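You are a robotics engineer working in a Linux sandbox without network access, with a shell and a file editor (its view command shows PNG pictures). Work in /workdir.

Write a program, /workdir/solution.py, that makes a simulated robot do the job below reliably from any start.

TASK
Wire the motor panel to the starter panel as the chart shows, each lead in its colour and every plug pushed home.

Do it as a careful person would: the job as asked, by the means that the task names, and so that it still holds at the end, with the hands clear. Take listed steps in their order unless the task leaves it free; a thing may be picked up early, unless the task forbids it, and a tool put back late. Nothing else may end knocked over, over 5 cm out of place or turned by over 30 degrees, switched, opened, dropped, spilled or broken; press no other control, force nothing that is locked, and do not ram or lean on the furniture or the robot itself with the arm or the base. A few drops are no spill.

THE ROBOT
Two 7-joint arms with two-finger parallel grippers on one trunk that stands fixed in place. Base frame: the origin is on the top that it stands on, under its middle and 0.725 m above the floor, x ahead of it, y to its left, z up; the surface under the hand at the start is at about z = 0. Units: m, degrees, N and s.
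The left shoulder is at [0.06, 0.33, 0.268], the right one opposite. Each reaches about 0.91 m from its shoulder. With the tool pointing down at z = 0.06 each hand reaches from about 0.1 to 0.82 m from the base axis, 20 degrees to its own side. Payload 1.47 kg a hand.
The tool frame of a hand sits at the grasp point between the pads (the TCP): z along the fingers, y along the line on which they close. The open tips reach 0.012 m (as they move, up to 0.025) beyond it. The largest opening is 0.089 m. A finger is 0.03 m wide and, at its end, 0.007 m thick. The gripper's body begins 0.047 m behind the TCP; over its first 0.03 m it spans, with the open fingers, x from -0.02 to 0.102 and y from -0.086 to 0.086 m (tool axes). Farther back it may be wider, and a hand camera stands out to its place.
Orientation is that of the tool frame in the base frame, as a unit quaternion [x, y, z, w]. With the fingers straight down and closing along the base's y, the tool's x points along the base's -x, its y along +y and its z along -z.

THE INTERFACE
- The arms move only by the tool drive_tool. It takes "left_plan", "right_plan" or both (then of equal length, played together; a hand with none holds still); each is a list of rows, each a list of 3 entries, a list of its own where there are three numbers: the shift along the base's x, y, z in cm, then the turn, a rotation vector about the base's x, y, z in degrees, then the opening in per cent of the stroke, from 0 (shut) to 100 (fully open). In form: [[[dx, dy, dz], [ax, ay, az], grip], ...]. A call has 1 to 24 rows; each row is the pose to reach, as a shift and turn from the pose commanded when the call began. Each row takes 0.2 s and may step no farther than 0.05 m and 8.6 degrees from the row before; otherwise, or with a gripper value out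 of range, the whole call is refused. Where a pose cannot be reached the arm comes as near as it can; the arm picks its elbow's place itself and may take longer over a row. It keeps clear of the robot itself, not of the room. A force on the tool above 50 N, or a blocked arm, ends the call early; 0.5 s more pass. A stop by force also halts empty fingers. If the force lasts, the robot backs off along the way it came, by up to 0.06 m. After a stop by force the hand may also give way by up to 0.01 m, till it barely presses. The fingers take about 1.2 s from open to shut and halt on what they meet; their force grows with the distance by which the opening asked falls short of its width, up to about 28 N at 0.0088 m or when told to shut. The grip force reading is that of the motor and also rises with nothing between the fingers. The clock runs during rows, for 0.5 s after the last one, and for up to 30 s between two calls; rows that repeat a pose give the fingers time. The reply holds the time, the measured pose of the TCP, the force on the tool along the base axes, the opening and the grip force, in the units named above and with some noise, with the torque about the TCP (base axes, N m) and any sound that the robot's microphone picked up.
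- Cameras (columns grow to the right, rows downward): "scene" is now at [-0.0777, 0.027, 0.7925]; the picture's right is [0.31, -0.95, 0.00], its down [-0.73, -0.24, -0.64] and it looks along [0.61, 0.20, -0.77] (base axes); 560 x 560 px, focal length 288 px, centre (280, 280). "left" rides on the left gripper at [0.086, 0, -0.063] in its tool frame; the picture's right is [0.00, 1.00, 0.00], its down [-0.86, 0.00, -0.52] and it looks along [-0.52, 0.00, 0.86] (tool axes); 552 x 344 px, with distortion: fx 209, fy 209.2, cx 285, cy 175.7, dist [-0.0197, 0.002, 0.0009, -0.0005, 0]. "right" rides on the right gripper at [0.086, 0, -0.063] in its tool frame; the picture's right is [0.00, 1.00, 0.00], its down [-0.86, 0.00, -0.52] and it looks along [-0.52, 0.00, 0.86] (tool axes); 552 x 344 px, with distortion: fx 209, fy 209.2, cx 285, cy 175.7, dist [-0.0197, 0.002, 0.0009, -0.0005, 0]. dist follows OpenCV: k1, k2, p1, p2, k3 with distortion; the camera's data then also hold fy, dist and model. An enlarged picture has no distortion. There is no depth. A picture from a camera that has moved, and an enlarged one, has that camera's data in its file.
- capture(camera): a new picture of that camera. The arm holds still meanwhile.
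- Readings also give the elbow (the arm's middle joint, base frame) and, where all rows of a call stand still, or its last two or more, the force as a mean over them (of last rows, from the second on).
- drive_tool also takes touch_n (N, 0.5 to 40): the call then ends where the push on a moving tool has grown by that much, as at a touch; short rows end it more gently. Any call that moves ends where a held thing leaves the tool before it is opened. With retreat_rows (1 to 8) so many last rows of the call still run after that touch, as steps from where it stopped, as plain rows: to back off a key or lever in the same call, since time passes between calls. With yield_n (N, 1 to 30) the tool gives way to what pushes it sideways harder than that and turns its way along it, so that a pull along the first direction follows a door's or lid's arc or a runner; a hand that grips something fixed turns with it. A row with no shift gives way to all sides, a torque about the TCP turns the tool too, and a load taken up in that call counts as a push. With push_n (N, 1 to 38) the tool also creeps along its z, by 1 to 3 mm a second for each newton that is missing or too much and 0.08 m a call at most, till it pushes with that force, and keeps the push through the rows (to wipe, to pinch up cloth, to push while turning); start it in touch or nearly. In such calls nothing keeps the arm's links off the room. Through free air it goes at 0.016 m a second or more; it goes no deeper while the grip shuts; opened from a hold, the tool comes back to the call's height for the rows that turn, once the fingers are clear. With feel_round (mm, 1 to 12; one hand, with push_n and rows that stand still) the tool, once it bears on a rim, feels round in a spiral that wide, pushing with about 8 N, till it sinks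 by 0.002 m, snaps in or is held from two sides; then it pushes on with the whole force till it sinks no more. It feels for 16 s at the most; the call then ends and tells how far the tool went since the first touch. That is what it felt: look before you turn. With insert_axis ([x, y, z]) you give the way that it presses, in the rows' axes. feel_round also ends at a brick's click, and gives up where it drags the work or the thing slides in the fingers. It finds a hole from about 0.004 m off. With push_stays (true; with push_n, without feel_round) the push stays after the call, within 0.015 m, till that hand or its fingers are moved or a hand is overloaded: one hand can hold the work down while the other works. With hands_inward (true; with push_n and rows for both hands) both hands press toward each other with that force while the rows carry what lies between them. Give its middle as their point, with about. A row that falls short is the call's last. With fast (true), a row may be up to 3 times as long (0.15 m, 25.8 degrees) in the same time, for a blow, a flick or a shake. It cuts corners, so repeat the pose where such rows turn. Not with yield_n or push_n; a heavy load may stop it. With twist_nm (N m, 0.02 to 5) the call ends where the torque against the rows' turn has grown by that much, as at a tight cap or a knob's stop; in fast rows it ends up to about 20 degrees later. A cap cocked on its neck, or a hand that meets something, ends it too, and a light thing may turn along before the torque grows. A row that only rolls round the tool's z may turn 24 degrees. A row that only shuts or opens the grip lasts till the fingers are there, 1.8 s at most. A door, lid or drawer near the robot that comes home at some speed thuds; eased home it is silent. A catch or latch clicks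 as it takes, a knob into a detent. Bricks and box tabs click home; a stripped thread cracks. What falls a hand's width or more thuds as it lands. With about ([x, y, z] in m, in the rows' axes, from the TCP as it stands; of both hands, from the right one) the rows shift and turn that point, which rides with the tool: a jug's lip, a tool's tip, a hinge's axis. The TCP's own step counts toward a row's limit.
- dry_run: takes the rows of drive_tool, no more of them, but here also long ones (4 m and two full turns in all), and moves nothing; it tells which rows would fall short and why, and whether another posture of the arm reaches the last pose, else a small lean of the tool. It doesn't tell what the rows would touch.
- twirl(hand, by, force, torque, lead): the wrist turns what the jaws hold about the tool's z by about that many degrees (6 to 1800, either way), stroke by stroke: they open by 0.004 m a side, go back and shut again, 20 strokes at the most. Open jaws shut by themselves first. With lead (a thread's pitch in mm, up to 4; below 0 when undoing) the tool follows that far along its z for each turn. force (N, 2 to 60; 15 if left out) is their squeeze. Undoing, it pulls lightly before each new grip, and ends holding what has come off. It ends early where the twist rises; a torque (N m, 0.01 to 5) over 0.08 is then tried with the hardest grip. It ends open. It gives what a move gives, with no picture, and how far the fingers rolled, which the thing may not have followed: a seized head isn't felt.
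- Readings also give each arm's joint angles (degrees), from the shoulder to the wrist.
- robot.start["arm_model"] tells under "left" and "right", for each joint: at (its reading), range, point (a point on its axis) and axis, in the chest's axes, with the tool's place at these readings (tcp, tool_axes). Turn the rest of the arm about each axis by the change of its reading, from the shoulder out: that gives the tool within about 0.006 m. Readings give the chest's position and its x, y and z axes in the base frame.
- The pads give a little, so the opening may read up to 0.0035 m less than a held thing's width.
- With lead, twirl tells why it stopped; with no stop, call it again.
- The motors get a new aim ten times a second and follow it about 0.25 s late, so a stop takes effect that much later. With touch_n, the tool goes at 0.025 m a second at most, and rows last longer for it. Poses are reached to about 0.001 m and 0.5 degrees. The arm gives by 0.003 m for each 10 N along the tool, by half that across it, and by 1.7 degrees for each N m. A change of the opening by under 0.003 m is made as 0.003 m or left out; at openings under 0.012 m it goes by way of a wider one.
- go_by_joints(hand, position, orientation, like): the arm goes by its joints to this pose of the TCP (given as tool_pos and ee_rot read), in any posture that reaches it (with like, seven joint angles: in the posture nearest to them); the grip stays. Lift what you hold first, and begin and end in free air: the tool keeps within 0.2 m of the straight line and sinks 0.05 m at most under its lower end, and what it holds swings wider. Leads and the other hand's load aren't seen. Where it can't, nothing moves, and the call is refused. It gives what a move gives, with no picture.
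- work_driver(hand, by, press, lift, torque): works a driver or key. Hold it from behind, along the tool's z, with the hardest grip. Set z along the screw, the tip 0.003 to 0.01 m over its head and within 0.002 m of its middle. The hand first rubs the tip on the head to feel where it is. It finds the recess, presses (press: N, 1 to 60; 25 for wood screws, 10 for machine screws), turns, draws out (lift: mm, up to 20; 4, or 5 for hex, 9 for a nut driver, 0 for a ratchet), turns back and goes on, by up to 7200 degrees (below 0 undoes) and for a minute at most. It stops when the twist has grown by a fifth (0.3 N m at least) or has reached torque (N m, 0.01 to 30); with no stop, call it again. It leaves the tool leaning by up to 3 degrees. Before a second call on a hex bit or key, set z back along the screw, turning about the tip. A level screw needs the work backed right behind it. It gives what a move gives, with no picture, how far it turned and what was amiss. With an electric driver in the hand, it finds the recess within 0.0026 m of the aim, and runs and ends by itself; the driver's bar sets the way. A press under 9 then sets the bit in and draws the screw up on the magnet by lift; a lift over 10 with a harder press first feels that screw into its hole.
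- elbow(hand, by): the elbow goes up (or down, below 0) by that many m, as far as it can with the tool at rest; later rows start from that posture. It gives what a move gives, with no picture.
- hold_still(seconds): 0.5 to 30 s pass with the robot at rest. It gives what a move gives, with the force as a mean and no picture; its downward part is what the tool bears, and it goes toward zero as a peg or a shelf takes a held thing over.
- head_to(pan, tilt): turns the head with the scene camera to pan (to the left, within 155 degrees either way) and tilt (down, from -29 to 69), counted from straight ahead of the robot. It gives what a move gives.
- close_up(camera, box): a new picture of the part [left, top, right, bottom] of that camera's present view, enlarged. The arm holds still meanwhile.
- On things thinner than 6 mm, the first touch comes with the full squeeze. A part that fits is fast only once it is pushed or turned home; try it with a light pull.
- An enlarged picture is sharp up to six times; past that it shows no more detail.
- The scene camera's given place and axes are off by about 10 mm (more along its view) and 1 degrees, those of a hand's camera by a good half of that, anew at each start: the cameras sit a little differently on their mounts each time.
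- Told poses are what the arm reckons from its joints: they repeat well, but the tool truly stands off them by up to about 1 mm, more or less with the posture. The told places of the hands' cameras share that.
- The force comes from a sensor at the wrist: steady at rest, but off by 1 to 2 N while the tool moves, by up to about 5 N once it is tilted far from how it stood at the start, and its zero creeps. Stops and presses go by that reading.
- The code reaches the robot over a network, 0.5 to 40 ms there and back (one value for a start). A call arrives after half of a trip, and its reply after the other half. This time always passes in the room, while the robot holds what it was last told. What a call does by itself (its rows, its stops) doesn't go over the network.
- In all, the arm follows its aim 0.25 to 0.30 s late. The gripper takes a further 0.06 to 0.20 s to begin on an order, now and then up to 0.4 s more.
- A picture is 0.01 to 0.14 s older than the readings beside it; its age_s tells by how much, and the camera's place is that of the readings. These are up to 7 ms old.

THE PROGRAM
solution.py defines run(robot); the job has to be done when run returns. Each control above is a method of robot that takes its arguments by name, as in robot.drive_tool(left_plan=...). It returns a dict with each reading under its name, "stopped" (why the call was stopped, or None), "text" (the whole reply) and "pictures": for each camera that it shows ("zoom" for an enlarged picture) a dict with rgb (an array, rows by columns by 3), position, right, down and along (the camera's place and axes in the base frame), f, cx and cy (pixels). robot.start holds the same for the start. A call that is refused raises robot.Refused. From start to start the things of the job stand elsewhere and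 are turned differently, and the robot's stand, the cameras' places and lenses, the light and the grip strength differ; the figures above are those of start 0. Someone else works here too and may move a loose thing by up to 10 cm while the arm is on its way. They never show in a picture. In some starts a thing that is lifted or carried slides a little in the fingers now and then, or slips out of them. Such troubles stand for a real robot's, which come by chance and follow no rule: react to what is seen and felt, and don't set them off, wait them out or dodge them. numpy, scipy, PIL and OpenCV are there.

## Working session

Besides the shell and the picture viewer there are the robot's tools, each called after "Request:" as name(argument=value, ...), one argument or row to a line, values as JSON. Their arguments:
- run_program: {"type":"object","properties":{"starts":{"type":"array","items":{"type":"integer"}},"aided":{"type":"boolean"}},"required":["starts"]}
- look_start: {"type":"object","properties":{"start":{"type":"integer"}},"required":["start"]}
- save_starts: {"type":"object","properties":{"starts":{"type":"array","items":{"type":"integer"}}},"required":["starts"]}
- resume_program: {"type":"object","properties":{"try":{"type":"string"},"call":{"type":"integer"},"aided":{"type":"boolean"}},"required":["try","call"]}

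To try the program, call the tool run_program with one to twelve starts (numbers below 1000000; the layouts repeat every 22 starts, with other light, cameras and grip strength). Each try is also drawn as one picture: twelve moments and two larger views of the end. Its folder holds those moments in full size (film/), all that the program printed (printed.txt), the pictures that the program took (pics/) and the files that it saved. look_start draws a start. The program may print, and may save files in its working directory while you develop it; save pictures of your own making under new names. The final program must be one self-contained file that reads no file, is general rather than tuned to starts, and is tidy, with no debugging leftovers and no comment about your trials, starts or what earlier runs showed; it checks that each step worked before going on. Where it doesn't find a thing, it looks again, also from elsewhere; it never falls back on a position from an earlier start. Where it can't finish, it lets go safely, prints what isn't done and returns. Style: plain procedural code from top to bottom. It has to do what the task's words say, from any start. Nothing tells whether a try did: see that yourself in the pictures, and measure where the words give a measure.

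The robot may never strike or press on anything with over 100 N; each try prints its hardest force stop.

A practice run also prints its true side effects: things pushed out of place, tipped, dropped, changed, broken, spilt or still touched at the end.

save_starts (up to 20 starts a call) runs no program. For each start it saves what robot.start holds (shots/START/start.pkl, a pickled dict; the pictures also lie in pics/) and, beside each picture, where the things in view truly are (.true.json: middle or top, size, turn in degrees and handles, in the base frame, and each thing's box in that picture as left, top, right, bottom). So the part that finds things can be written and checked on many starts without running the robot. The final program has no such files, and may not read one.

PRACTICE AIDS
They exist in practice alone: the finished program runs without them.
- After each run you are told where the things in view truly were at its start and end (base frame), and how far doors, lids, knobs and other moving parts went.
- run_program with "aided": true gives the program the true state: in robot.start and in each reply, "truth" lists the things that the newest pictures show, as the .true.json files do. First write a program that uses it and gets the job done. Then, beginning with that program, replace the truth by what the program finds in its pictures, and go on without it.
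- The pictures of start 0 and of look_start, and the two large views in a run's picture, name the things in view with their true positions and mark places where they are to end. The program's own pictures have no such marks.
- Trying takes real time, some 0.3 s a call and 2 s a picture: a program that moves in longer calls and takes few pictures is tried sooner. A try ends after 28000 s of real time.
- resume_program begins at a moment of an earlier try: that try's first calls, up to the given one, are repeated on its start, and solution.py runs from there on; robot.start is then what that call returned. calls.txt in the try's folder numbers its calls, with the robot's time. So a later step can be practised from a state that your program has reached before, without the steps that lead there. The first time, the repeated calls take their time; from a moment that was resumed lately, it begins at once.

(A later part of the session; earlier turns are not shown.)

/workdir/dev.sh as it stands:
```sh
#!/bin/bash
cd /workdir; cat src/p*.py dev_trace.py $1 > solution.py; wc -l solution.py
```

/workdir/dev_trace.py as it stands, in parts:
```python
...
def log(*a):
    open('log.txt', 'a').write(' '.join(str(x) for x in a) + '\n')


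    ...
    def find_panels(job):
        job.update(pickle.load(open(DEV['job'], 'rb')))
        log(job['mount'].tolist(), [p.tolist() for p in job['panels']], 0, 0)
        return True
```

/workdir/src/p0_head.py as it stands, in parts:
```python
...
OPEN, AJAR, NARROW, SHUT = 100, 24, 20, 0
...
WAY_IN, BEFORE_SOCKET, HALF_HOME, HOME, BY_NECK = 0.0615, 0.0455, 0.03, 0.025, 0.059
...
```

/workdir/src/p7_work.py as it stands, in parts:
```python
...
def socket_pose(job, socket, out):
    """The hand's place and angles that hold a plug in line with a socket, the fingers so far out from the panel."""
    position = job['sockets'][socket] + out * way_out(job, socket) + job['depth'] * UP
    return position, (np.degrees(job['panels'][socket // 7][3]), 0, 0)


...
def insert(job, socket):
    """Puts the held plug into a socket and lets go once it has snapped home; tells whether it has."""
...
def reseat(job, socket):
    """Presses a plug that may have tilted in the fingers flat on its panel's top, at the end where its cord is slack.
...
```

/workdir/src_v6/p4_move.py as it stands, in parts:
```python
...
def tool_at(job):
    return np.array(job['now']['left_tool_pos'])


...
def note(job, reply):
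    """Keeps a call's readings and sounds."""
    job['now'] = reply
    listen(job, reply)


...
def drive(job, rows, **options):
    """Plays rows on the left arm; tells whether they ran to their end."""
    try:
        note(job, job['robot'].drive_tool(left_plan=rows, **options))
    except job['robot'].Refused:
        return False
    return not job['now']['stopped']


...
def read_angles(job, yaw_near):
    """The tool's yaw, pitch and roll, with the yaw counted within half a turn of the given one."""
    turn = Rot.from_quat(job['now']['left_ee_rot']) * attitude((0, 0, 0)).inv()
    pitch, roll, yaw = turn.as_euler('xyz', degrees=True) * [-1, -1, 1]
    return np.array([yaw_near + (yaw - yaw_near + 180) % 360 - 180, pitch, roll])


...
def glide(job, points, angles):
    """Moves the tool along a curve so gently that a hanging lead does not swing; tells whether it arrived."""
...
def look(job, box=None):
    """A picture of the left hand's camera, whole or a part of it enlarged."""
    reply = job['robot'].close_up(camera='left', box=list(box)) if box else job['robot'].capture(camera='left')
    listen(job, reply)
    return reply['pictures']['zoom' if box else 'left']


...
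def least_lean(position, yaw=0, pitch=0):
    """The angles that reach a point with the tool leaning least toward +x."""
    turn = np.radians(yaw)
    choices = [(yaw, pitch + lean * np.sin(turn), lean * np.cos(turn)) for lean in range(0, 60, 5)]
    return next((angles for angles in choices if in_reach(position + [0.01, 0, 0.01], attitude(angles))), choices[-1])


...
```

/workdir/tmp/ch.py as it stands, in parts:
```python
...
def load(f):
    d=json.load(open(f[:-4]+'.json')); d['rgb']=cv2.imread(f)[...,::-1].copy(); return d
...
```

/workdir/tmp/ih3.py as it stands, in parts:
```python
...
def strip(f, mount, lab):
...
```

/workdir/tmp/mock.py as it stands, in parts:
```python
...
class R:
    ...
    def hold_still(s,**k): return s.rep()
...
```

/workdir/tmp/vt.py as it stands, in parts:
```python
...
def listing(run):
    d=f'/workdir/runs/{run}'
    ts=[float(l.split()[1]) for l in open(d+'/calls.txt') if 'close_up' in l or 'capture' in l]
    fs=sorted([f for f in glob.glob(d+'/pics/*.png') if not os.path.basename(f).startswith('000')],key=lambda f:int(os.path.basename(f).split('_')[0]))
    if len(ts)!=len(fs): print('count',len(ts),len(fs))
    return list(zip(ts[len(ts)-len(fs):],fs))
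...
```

View /workdir/tmp/a.png

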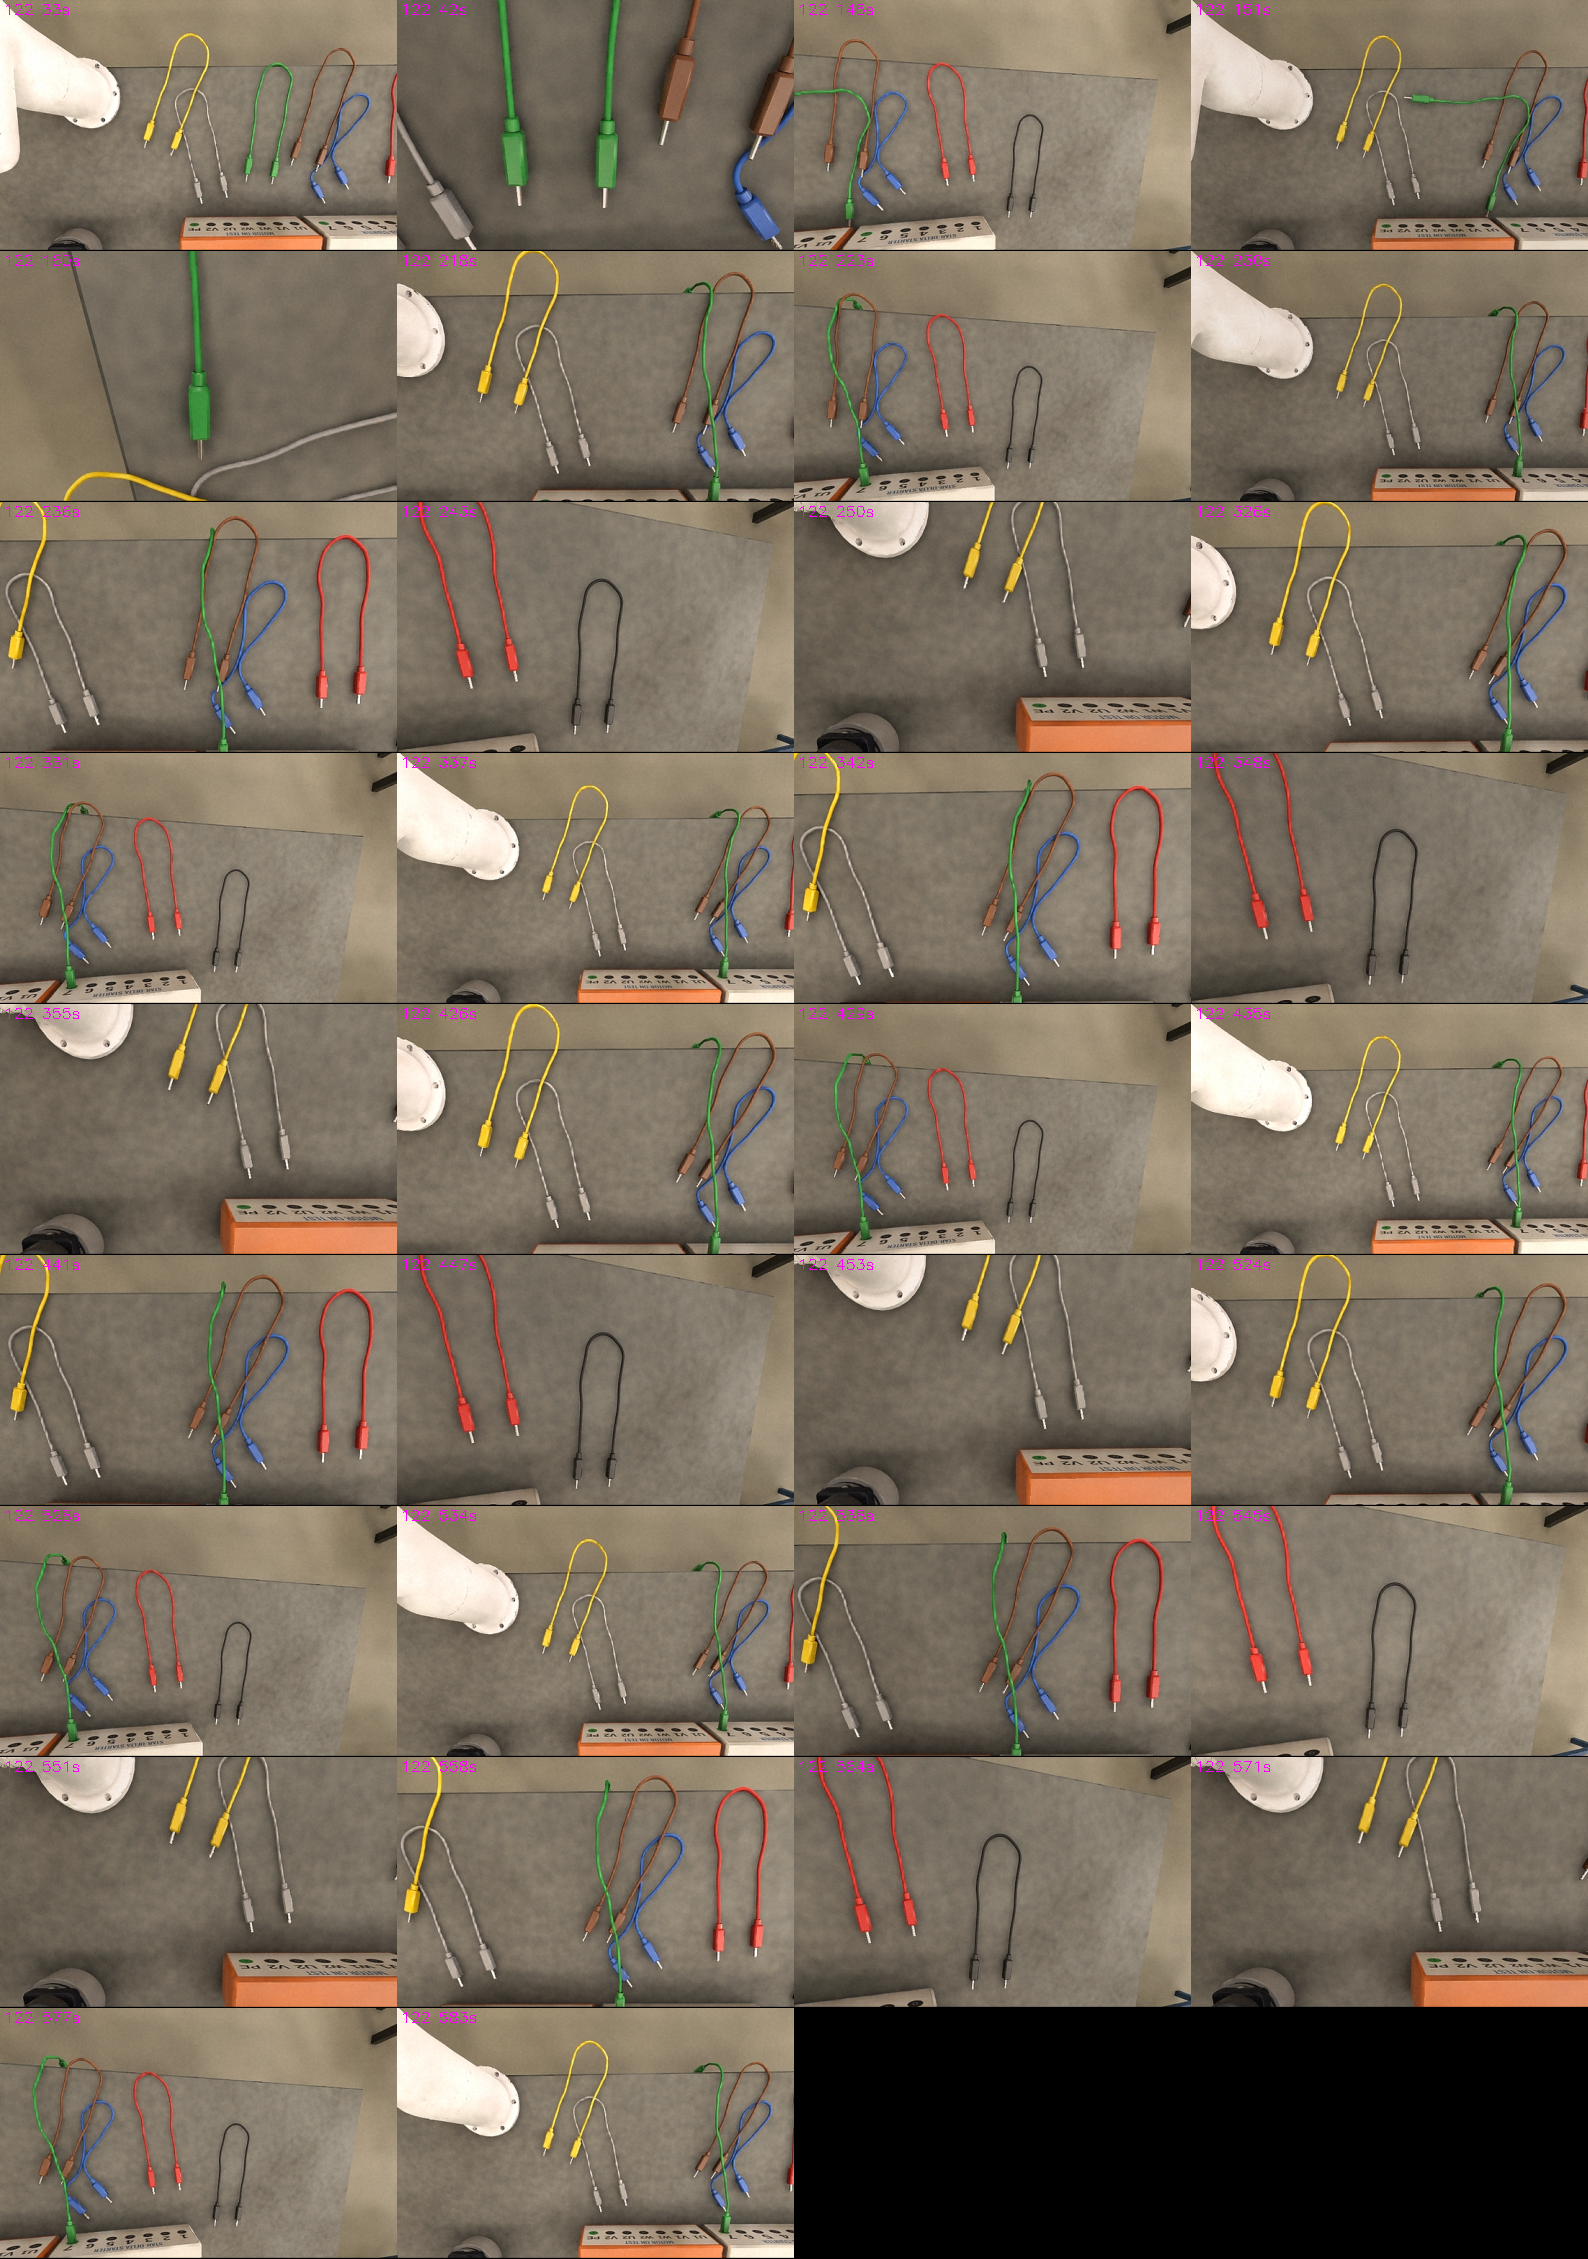

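```bash
cd /workdir/tmp && python vt.py 036_start122 4 0.72 1960-2260; grep -c "laid out anew" ../runs/02[67]_*/printed.txt | grep -v ":0"; tail -75 ../runs/036_start122/calls.txt | tr '\n' ';' | sed 's/drive_tool/d/g'
```

```text
../runs/027_start115/printed.txt:2
../runs/027_start118/printed.txt:4
../runs/027_start120/printed.txt:2
../runs/027_start121/printed.txt:4
../runs/027_start122/printed.txt:13
../runs/027_start124/printed.txt:4
../runs/027_start128/printed.txt:1
../runs/027_start130/printed.txt:4
913 2123.7 s d;914 2123.7 s close_up;915 2127.1 s d;916 2127.1 s close_up;917 2131.5 s d;918 2131.6 s close_up;919 2135.3 s d;920 2136.0 s d;921 2139.4 s d;922 2140.8 s d;923 2141.6 s d;924 2143.0 s d;925 2143.7 s d;926 2145.0 s d;927 2146.6 s d;928 2147.3 s d;929 2150.0 s d;930 2150.0 s close_up;931 2154.2 s d;932 2154.2 s close_up;933 2157.1 s d;934 2157.1 s close_up;935 2160.4 s d;936 2160.4 s close_up;937 2164.5 s d;938 2164.5 s close_up;939 2167.9 s d;940 2167.9 s close_up;941 2170.1 s d;942 2173.0 s go_by_joints;943 2175.5 s d;944 2175.5 s close_up;945 2179.3 s d;946 2179.3 s close_up;947 2183.4 s d;948 2183.4 s close_up;949 2187.9 s d;950 2187.9 s close_up;951 2194.5 s d;952 2196.0 s d;953 2196.9 s d;954 2197.9 s d;955 2199.7 s d;956 2201.1 s d;957 2201.9 s d;958 2202.7 s d;959 2204.6 s d;960 2206.9 s d;961 2208.0 s d;962 2209.5 s d;963 2210.7 s d;964 2215.6 s d;965 2217.3 s d;966 2217.3 s close_up;967 2220.3 s d;968 2220.3 s close_up;969 2222.6 s d;970 2222.6 s close_up;971 2224.8 s d;972 2224.8 s close_up;973 2228.8 s d;974 2228.8 s close_up;975 2231.4 s d;976 2231.4 s close_up;977 2232.8 s d;978 2235.8 s go_by_joints;979 2238.1 s d;980 2238.1 s close_up;981 2241.8 s d;982 2241.8 s close_up;983 2245.2 s d;984 2245.2 s close_up;985 2248.4 s d;986 2248.4 s close_up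;987 2249.8 s d;
```

View /workdir/tmp/a.png

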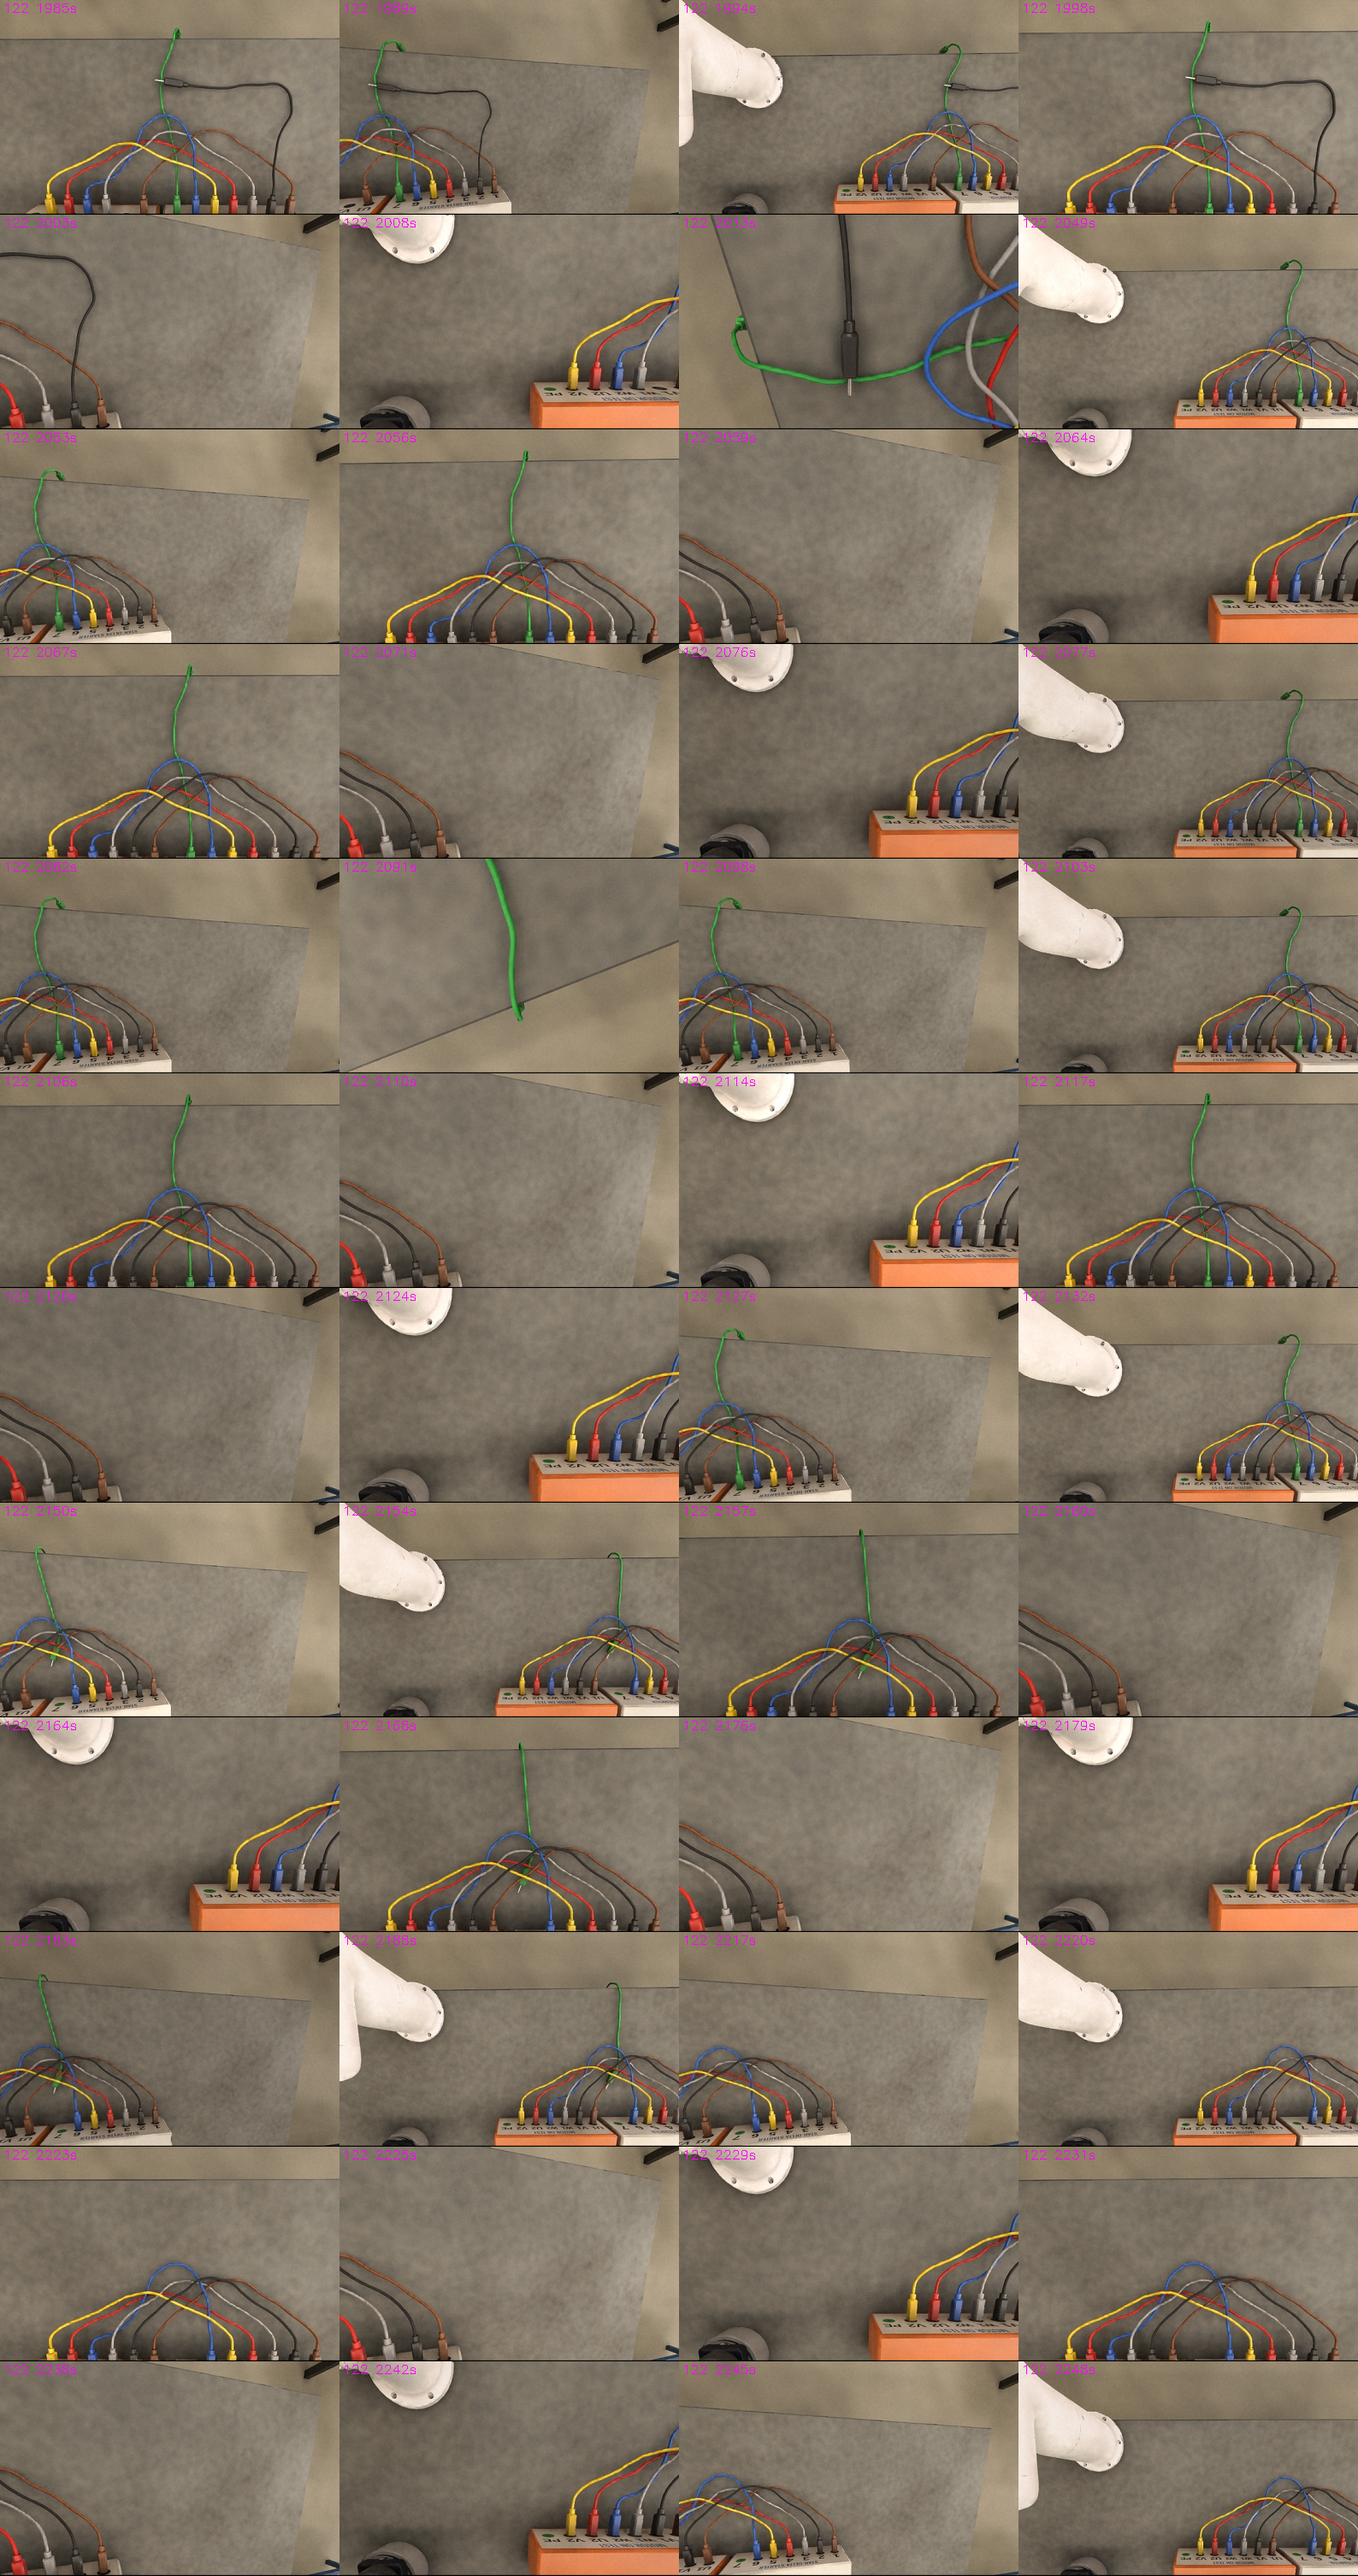

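```bash
cd /workdir/tmp && for s in 115 118 119 120 121 124 129; do echo == $s; cat ../runs/027_start$s/printed.txt | sed 's/home in the //; s/ panel//' | tr '\n' ';'; echo; done; for d in ../runs/026_*; do echo $d $(grep -ci "unplug" $d/printed.txt) $(wc -l < $d/printed.txt); done; head -20 ../runs/026_start26/printed.txt | cut -c1-200; cat allpics.py
```

```text
== 115
brown: starter;brown: motor;grey: starter;grey: motor;green: dragged clear;green: starter;green: motor;blue: dragged clear;blue: starter;blue: motor;red: dragged clear;red: starter;red: laid out anew;red: motor;yellow: dragged clear;yellow: starter;yellow: laid out anew;yellow: motor;black: dragged clear;black: starter;black: motor;All seven leads are wired.;
== 118
brown: starter;brown: motor;green: starter;green: motor;grey: dragged clear;grey: starter;grey: motor;blue: dragged clear;blue: starter;blue: motor;red: dragged clear;red: starter;red: laid out anew;red: laid out anew;red: motor;black: dragged clear;black: starter;black: laid out anew;black: motor;yellow: dragged clear;yellow: starter;yellow: laid out anew;yellow: motor;All seven leads are wired.;
== 119
green: starter;green: motor;red: starter;red: motor;yellow: starter;yellow: motor;brown: dragged clear;brown: starter;brown: motor;black: starter;black: motor;grey: cord not gripped;blue: dragged clear;blue: starter;blue: motor;grey: dragged clear;grey: starter;grey: motor;All seven leads are wired.;
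== 120
green: starter;green: motor;yellow: starter;yellow: motor;red: dragged clear;red: starter;red: motor;blue: dragged clear;blue: starter;blue: motor;brown: dragged clear;brown: starter;brown: motor;grey: starter;grey: laid out anew;grey: motor;black: dragged clear;black: starter;black: laid out anew;black: motor;All seven leads are wired.;
== 121
brown: starter;brown: motor;grey: starter;grey: motor;green: dragged clear;green: starter;green: motor;yellow: starter;yellow: motor;blue: dragged clear;blue: starter;blue: laid out anew;blue: laid out anew;blue: laid out anew;blue: laid out anew;blue: motor;red: starter;red: motor;black: dragged clear;black: starter;black: motor;All seven leads are wired.;
== 124
brown: starter;brown: motor;grey: starter;grey: motor;green: starter;green: laid out anew;green: laid out anew;green: laid out anew;green: motor;red: dragged clear;red: starter;red: motor;blue: dragged clear;blue: starter;blue: motor;black: dragged clear;black: starter;black: motor;yellow: dragged clear;yellow: starter;yellow: laid out anew;yellow: motor;All seven leads are wired.;
== 129
brown: starter;brown: motor;grey: starter;grey: motor;green: starter;green: motor;yellow: dragged clear;yellow: starter;yellow: motor;red: starter;red: motor;blue: dragged clear;blue: starter;blue: motor;black: dragged clear;black: starter;black: motor;All seven leads are wired.;
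../runs/026_start26 0 2
../runs/026_start28 0 2
../runs/026_start29 0 2
../runs/026_start33 0 2
../runs/026_start38 0 2
../runs/026_start39 0 2
../runs/026_start41 0 2
../runs/026_start43 0 2
../runs/026_start44 0 2
../runs/026_start45 0 2
../runs/026_start46 0 2
../runs/026_start47 0 2
All seven leads are wired.
seated 14 1154.7
import sys
from lib import *
ims = [cv2.resize(loadf(f)['rgb'], (414, 260)).astype(np.float32) for r in sys.argv[1:] for f in picfiles(r) if 'zoom' in f]
save(tile(ims, 4))
```

```bash
cd /workdir/tmp && cat > relays.py <<'EOF'
import sys, cv2, numpy as np
from vt import listing
# first picture after each hang, for hangs that belong to a run of lay-outs
ims=[]
for run in sys.argv[1:]:
    d=f'/workdir/runs/{run}'
    holds=[float(l.split()[1]) for l in open(d+'/calls.txt') if 'hold_still' in l]
    lines=[l.strip() for l in open(d+'/printed.txt') if ': ' in l]
    L=listing(run)
    hang=[]; begun=set()
    for l in lines:
        c,o=l.split(': ')
        if 'starter' in o or 'anew' in o or (o=='plug did not go in' and c not in begun): hang.append(l)
        if 'starter' in o: begun.add(c)
    print(run,len(holds),len(hang))
    for k,(t,l) in enumerate(zip(holds,hang)):
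        if 'anew' in l or (k+1<len(hang) and 'anew' in hang[k+1]):
            tt,f=next(x for x in L if x[0]>t)
            im=cv2.resize(cv2.imread(f),(400,250),interpolation=cv2.INTER_AREA)
            cv2.putText(im,'%s %.0fs %s'%(run[9:],tt,l[:22]),(3,14),0,0.5,(255,0,255),1); ims.append(im)
while len(ims)%4: ims.append(ims[0]*0)
cv2.imwrite('a.png',np.vstack([np.hstack(ims[i:i+4]) for i in range(0,len(ims),4)]))
EOF
python relays.py 027_start115 027_start118 027_start120 027_start121 027_start124 027_start130
```

```text
027_start115 9 9
027_start118 11 11
027_start120 9 9
027_start121 11 11
027_start124 11 11
027_start130 12 12
```

View /workdir/tmp/a.png

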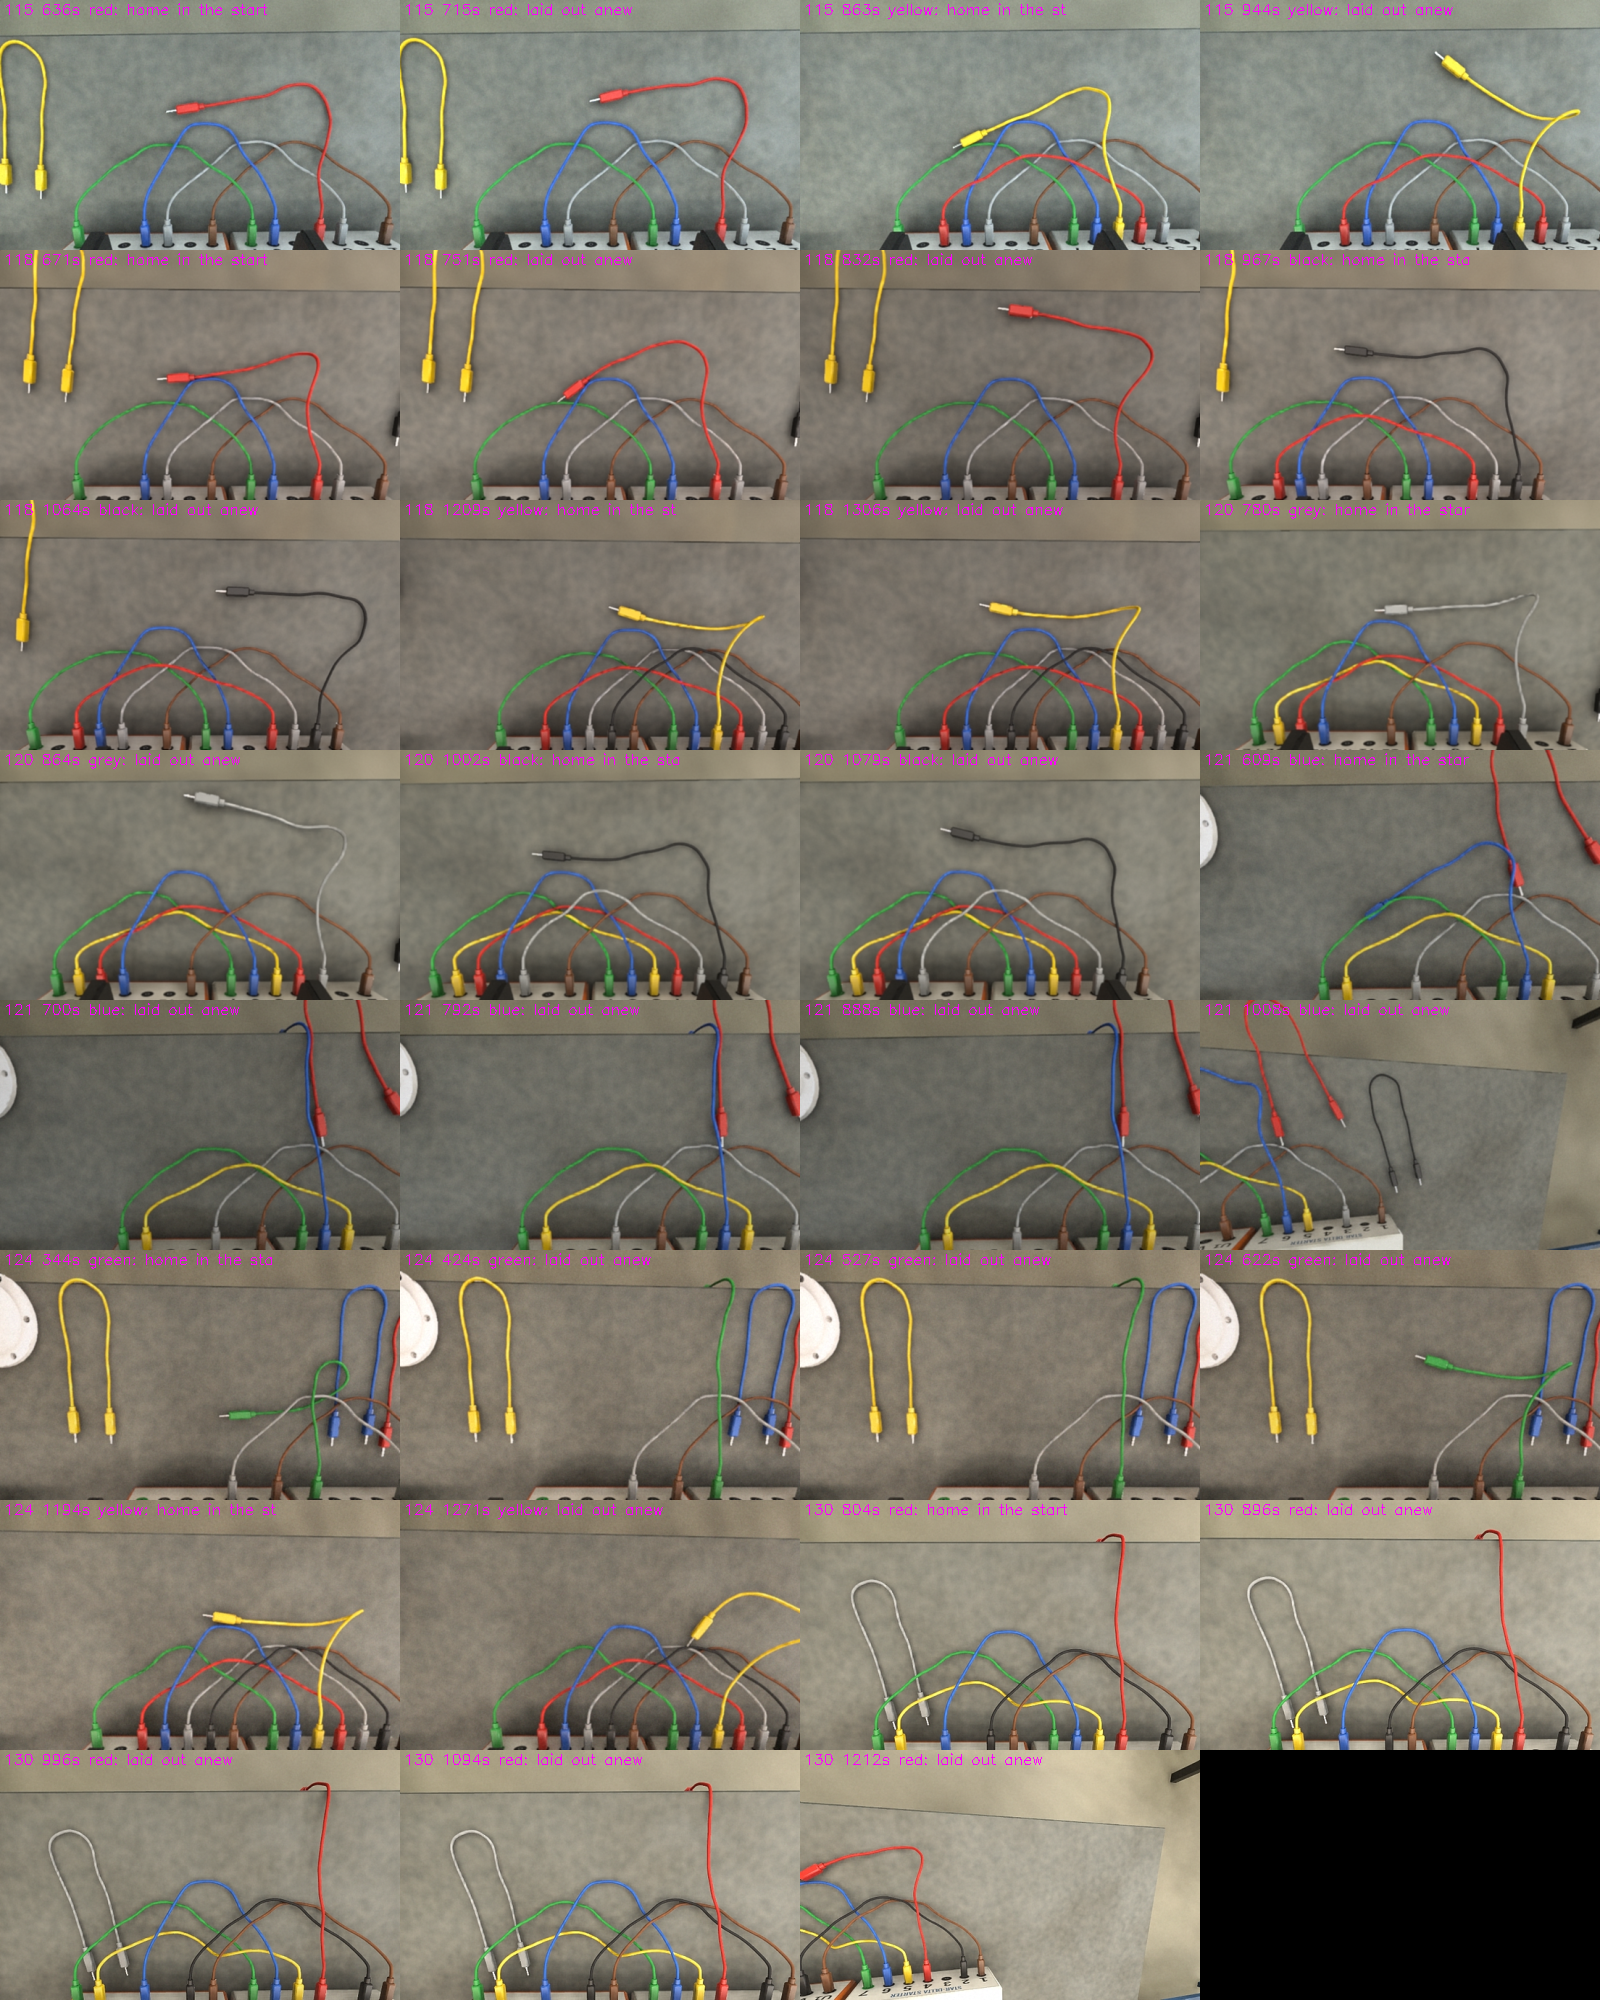

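```bash
cd /workdir && grep hold_still runs/036_start122/calls.txt | head -7; grep hold_still runs/027_start130/calls.txt; cat > exp_watch.py <<'EOF'


def run(robot):
    job = {'robot': robot, 'now': robot.start, 'sounds': set(), 'opening': SHUT}
    job['angles'] = read_angles(job, 15)
    print(tool_at(job), job['angles'])
    box = (165, 0, 405, 150)
    for pause in (0.5, 0.5, 0.5, 0.5, 13.5, 0.5, 0.5, 0.5):
        note(job, robot.hold_still(seconds=pause)); look(job, box)
    p = tool_at(job)
    for z, dx in ((0.45, 0), (0.41, 0.01), (0.37, 0.04), (0.33, 0.09)):
        q = np.r_[p[0] + dx, p[1], z]
        glide(job, [q], least_lean(q, 15)); look(job, box); print(tool_at(job), job['angles'])
EOF
./dev.sh exp_watch.py
```

```text
35 77.2 s hold_still
81 194.6 s hold_still
118 298.4 s hold_still
157 400.2 s hold_still
196 498.0 s hold_still
245 627.2 s hold_still
284 735.3 s hold_still
35 77.5 s hold_still
88 188.6 s hold_still
141 296.9 s hold_still
210 438.2 s hold_still
264 544.3 s hold_still
335 682.7 s hold_still
367 777.4 s hold_still
406 865.5 s hold_still
449 963.8 s hold_still
491 1061.2 s hold_still
543 1182.1 s hold_still
594 1291.1 s hold_still
1336 solution.py
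```

Request:
resume_program(
  try="036_start122",
  call=156,
)

```text
start 122: the program ran to its end; ended at 426 s after 24 calls; force stops 0; side effects: sd green b is still touched; picture: runs/037_start122/film.png
truly, at the start (base frame, m): brown test lead middle [0.533, 0.325, 0.003]; brown plug middle [0.531, 0.202, 0.006], turned 166.0 degrees; brown plug middle [0.476, 0.216, 0.006], turned 166.0 degrees; black test lead middle [0.863, 0.21, 0.003]; black plug middle [0.878, 0.088, 0.006], turned 174.0 degrees; black plug middle [0.823, 0.094, 0.006], turned 174.0 degrees; grey test lead middle [0.274, 0.258, 0.003]; grey plug middle [0.33, 0.148, 0.006], turned -166.0 degrees; grey plug middle [0.275, 0.135, 0.006], turned -166.0 degrees; red test lead middle [0.696, 0.299, 0.003]; red plug middle [0.737, 0.183, 0.006], turned -174.0 degrees; red plug middle [0.681, 0.177, 0.006], turned -174.0 degrees; yellow test lead middle [0.247, 0.357, 0.003]; yellow plug middle [0.23, 0.237, 0.007], turned 157.0 degrees; yellow plug middle [0.175, 0.255, 0.006], turned 159.0 degrees; blue test lead middle [0.567, 0.248, 0.003]
truly, at the end (base frame, m): brown test lead middle [0.555, 0.317, 0.004]; brown plug middle [0.526, 0.203, 0.006], turned 153.0 degrees; brown plug middle [0.49, 0.211, 0.006], turned 156.0 degrees; black test lead middle [0.863, 0.21, 0.003]; black plug middle [0.878, 0.088, 0.006], turned 174.0 degrees; black plug middle [0.823, 0.094, 0.006], turned 174.0 degrees; grey test lead middle [0.273, 0.258, 0.003]; grey plug middle [0.33, 0.148, 0.006], turned -166.0 degrees; grey plug middle [0.275, 0.135, 0.006], turned -166.0 degrees; red test lead middle [0.696, 0.299, 0.003]; red plug middle [0.737, 0.183, 0.006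], turned -174.0 degrees; red plug middle [0.681, 0.177, 0.006], turned -174.0 degrees; yellow test lead middle [0.242, 0.359, 0.002]; yellow plug middle [0.23, 0.238, 0.007], turned 159.0 degrees; yellow plug middle [0.175, 0.255, 0.006], turned 159.0 degrees; blue test lead middle [0.567, 0.248, 0.003]
[0.3295 0.2142 0.4951] [14.9534 -0.2305  0.112 ]
[0.3294 0.2143 0.4502] [14.9534 -0.2305  0.112 ]
[0.3392 0.2132 0.4104] [14.9535  0.3214 -0.0422]
[0.3695 0.2153 0.3694] [14.9536 -0.1607  0.0211]
[0.4194 0.2136 0.3306] [14.9536 -0.1607  0.0211]
```

```bash
cd /workdir/tmp && python vt.py 037_start122 4 0.72 383.5-460
```

```text
count 40 12
```

View /workdir/tmp/a.png

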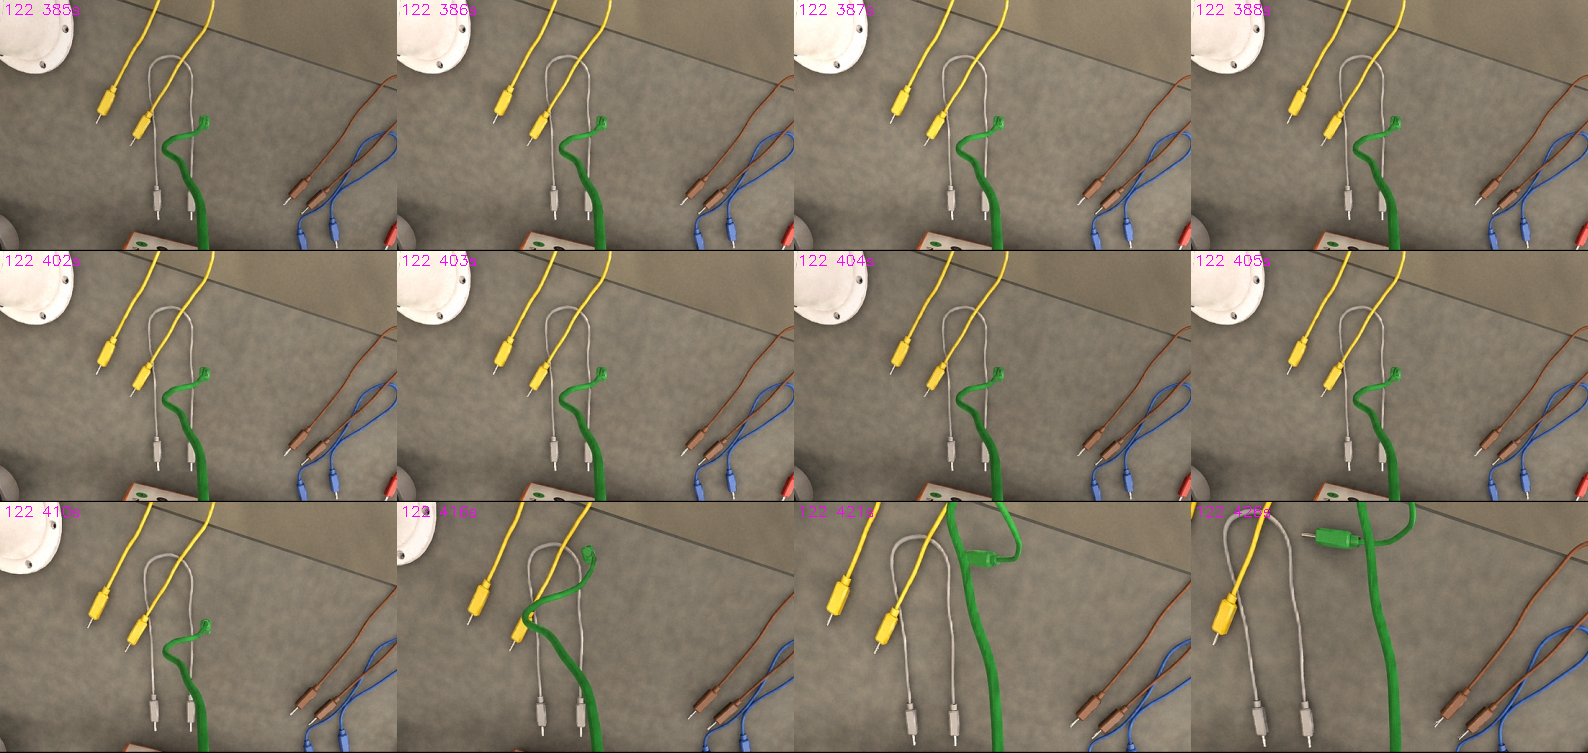

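```bash
cd /workdir && grep hold_still runs/036_start122/calls.txt | tr '\n' ';'; echo; awk '$1>=395 && $1<=640' runs/036_start122/calls.txt | awk '{printf "%s:%.0f%s ", $1, $2, ($4=="drive_tool"?"":substr($4,1,1))}'; echo; python - <<'EOF'
import pickle
j=pickle.load(open('/workdir/tmp/j122.pkl','rb')); print(j['wiring'])
EOF
cat > exp_ins.py <<'EOF'


def run(robot):
    job = {'robot': robot, 'now': robot.start}
    find_panels(job)
    job.update(opening=SHUT, depth=0.0213, angles=np.zeros(3), sounds=set(), seated=set())
    socket = int(np.argmin(np.linalg.norm(job['sockets'] - tool_at(job), axis=1)))
    log(socket, socket_pose(job, socket, HOME))
    log('RESULT', insert(job, socket) or (reseat(job, socket) and insert(job, socket)))
EOF
./dev.sh exp_ins.py
```

```text
35 77.2 s hold_still;81 194.6 s hold_still;118 298.4 s hold_still;157 400.2 s hold_still;196 498.0 s hold_still;245 627.2 s hold_still;284 735.3 s hold_still;349 875.3 s hold_still;442 1071.3 s hold_still;481 1187.1 s hold_still;562 1418.5 s hold_still;643 1594.9 s hold_still;741 1792.3 s hold_still;823 1956.9 s hold_still;
395:946 396:946 397:948 398:949 399:951 400:951c 401:958 402:958c 403:964 404:964c 405:970 406:970c 407:976 408:976c 409:986 410:987 411:988 412:990 413:991 414:992 415:993 416:994 417:996 418:997 419:998 420:1000 421:1001 422:1004 423:1004c 424:1010 425:1010c 426:1016 427:1016c 428:1022 429:1022c 430:1027 431:1027c 432:1036 433:1036c 434:1038 435:1039 436:1040 437:1042 438:1043 439:1044 440:1050 441:1055 442:1071h 443:1077 444:1078 445:1080 446:1081 447:1090 448:1090 449:1092 450:1104 451:1105 452:1106 453:1107 454:1110 455:1114 456:1115 457:1116 458:1117 459:1119 460:1122g 461:1123 462:1123c 463:1129 464:1129c 465:1134 466:1134c 467:1138 468:1138c 469:1144 470:1144c 471:1151 472:1151c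 473:1152 474:1154 475:1155 476:1157 477:1158 478:1160 479:1165 480:1171 481:1187h 482:1192 483:1194 484:1195 485:1196 486:1200 487:1201 488:1202 489:1204 490:1205 491:1206 492:1207 493:1208 494:1209 495:1210 496:1212 497:1213 498:1215 499:1215c 500:1220 501:1220c 502:1222 503:1223 504:1224 505:1225 506:1226 507:1230 508:1231 509:1232 510:1250 511:1251 512:1252 513:1270 514:1271 515:1272 516:1273 517:1276 518:1279 519:1282 520:1284 521:1287 522:1288 523:1290 524:1291 525:1292 526:1310 527:1310 528:1311 529:1329 530:1330 531:1331 532:1334 533:1338 534:1339 535:1341 536:1342 537:1344 538:1347g 539:1348 540:1348c 541:1351 542:1351c 543:1356 544:1356c 545:1361 546:1361c 547:1367 548:1367c 549:1374 550:1374c 551:1381 552:1382 553:1383 554:1384 555:1386 556:1386 557:1388 558:1390 559:1391 560:1397 561:1402 562:1418h 563:1424 564:1425 565:1426 566:1428 567:1434 568:1435 569:1436 570:1438 571:1439 572:1440 573:1441 574:1442 575:1444 576:1445 577:1445c 578:1450 579:1450c 580:1451 581:1452 582:1454 583:1455 584:1456 585:1459 586:1460 587:1461 588:1465 589:1465 590:1467 591:1468 592:1469 593:1470 594:1471 595:1473 596:1474 597:1476 598:1476c 599:1481 600:1481c 601:1485 602:1485c 603:1490 604:1490c 605:1496 606:1496c 607:1504 608:1507 609:1508 610:1509 611:1510 612:1512 613:1513 614:1514 615:1516 616:1517 617:1518 618:1520 619:1521 620:1526 621:1528 622:1528c 623:1533 624:1533c 625:1537 626:1537c 627:1540 628:1544g 629:1547 630:1547c 631:1552 632:1552c 633:1559 634:1559c 635:1560 636:1561 637:1563 638:1564 639:1565 640:1568 
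{'brown': (6, 13), 'black': (5, 12), 'grey': (4, 11), 'red': (2, 10), 'yellow': (1, 9), 'blue': (3, 8), 'green': (0, 7)}
1332 solution.py
```

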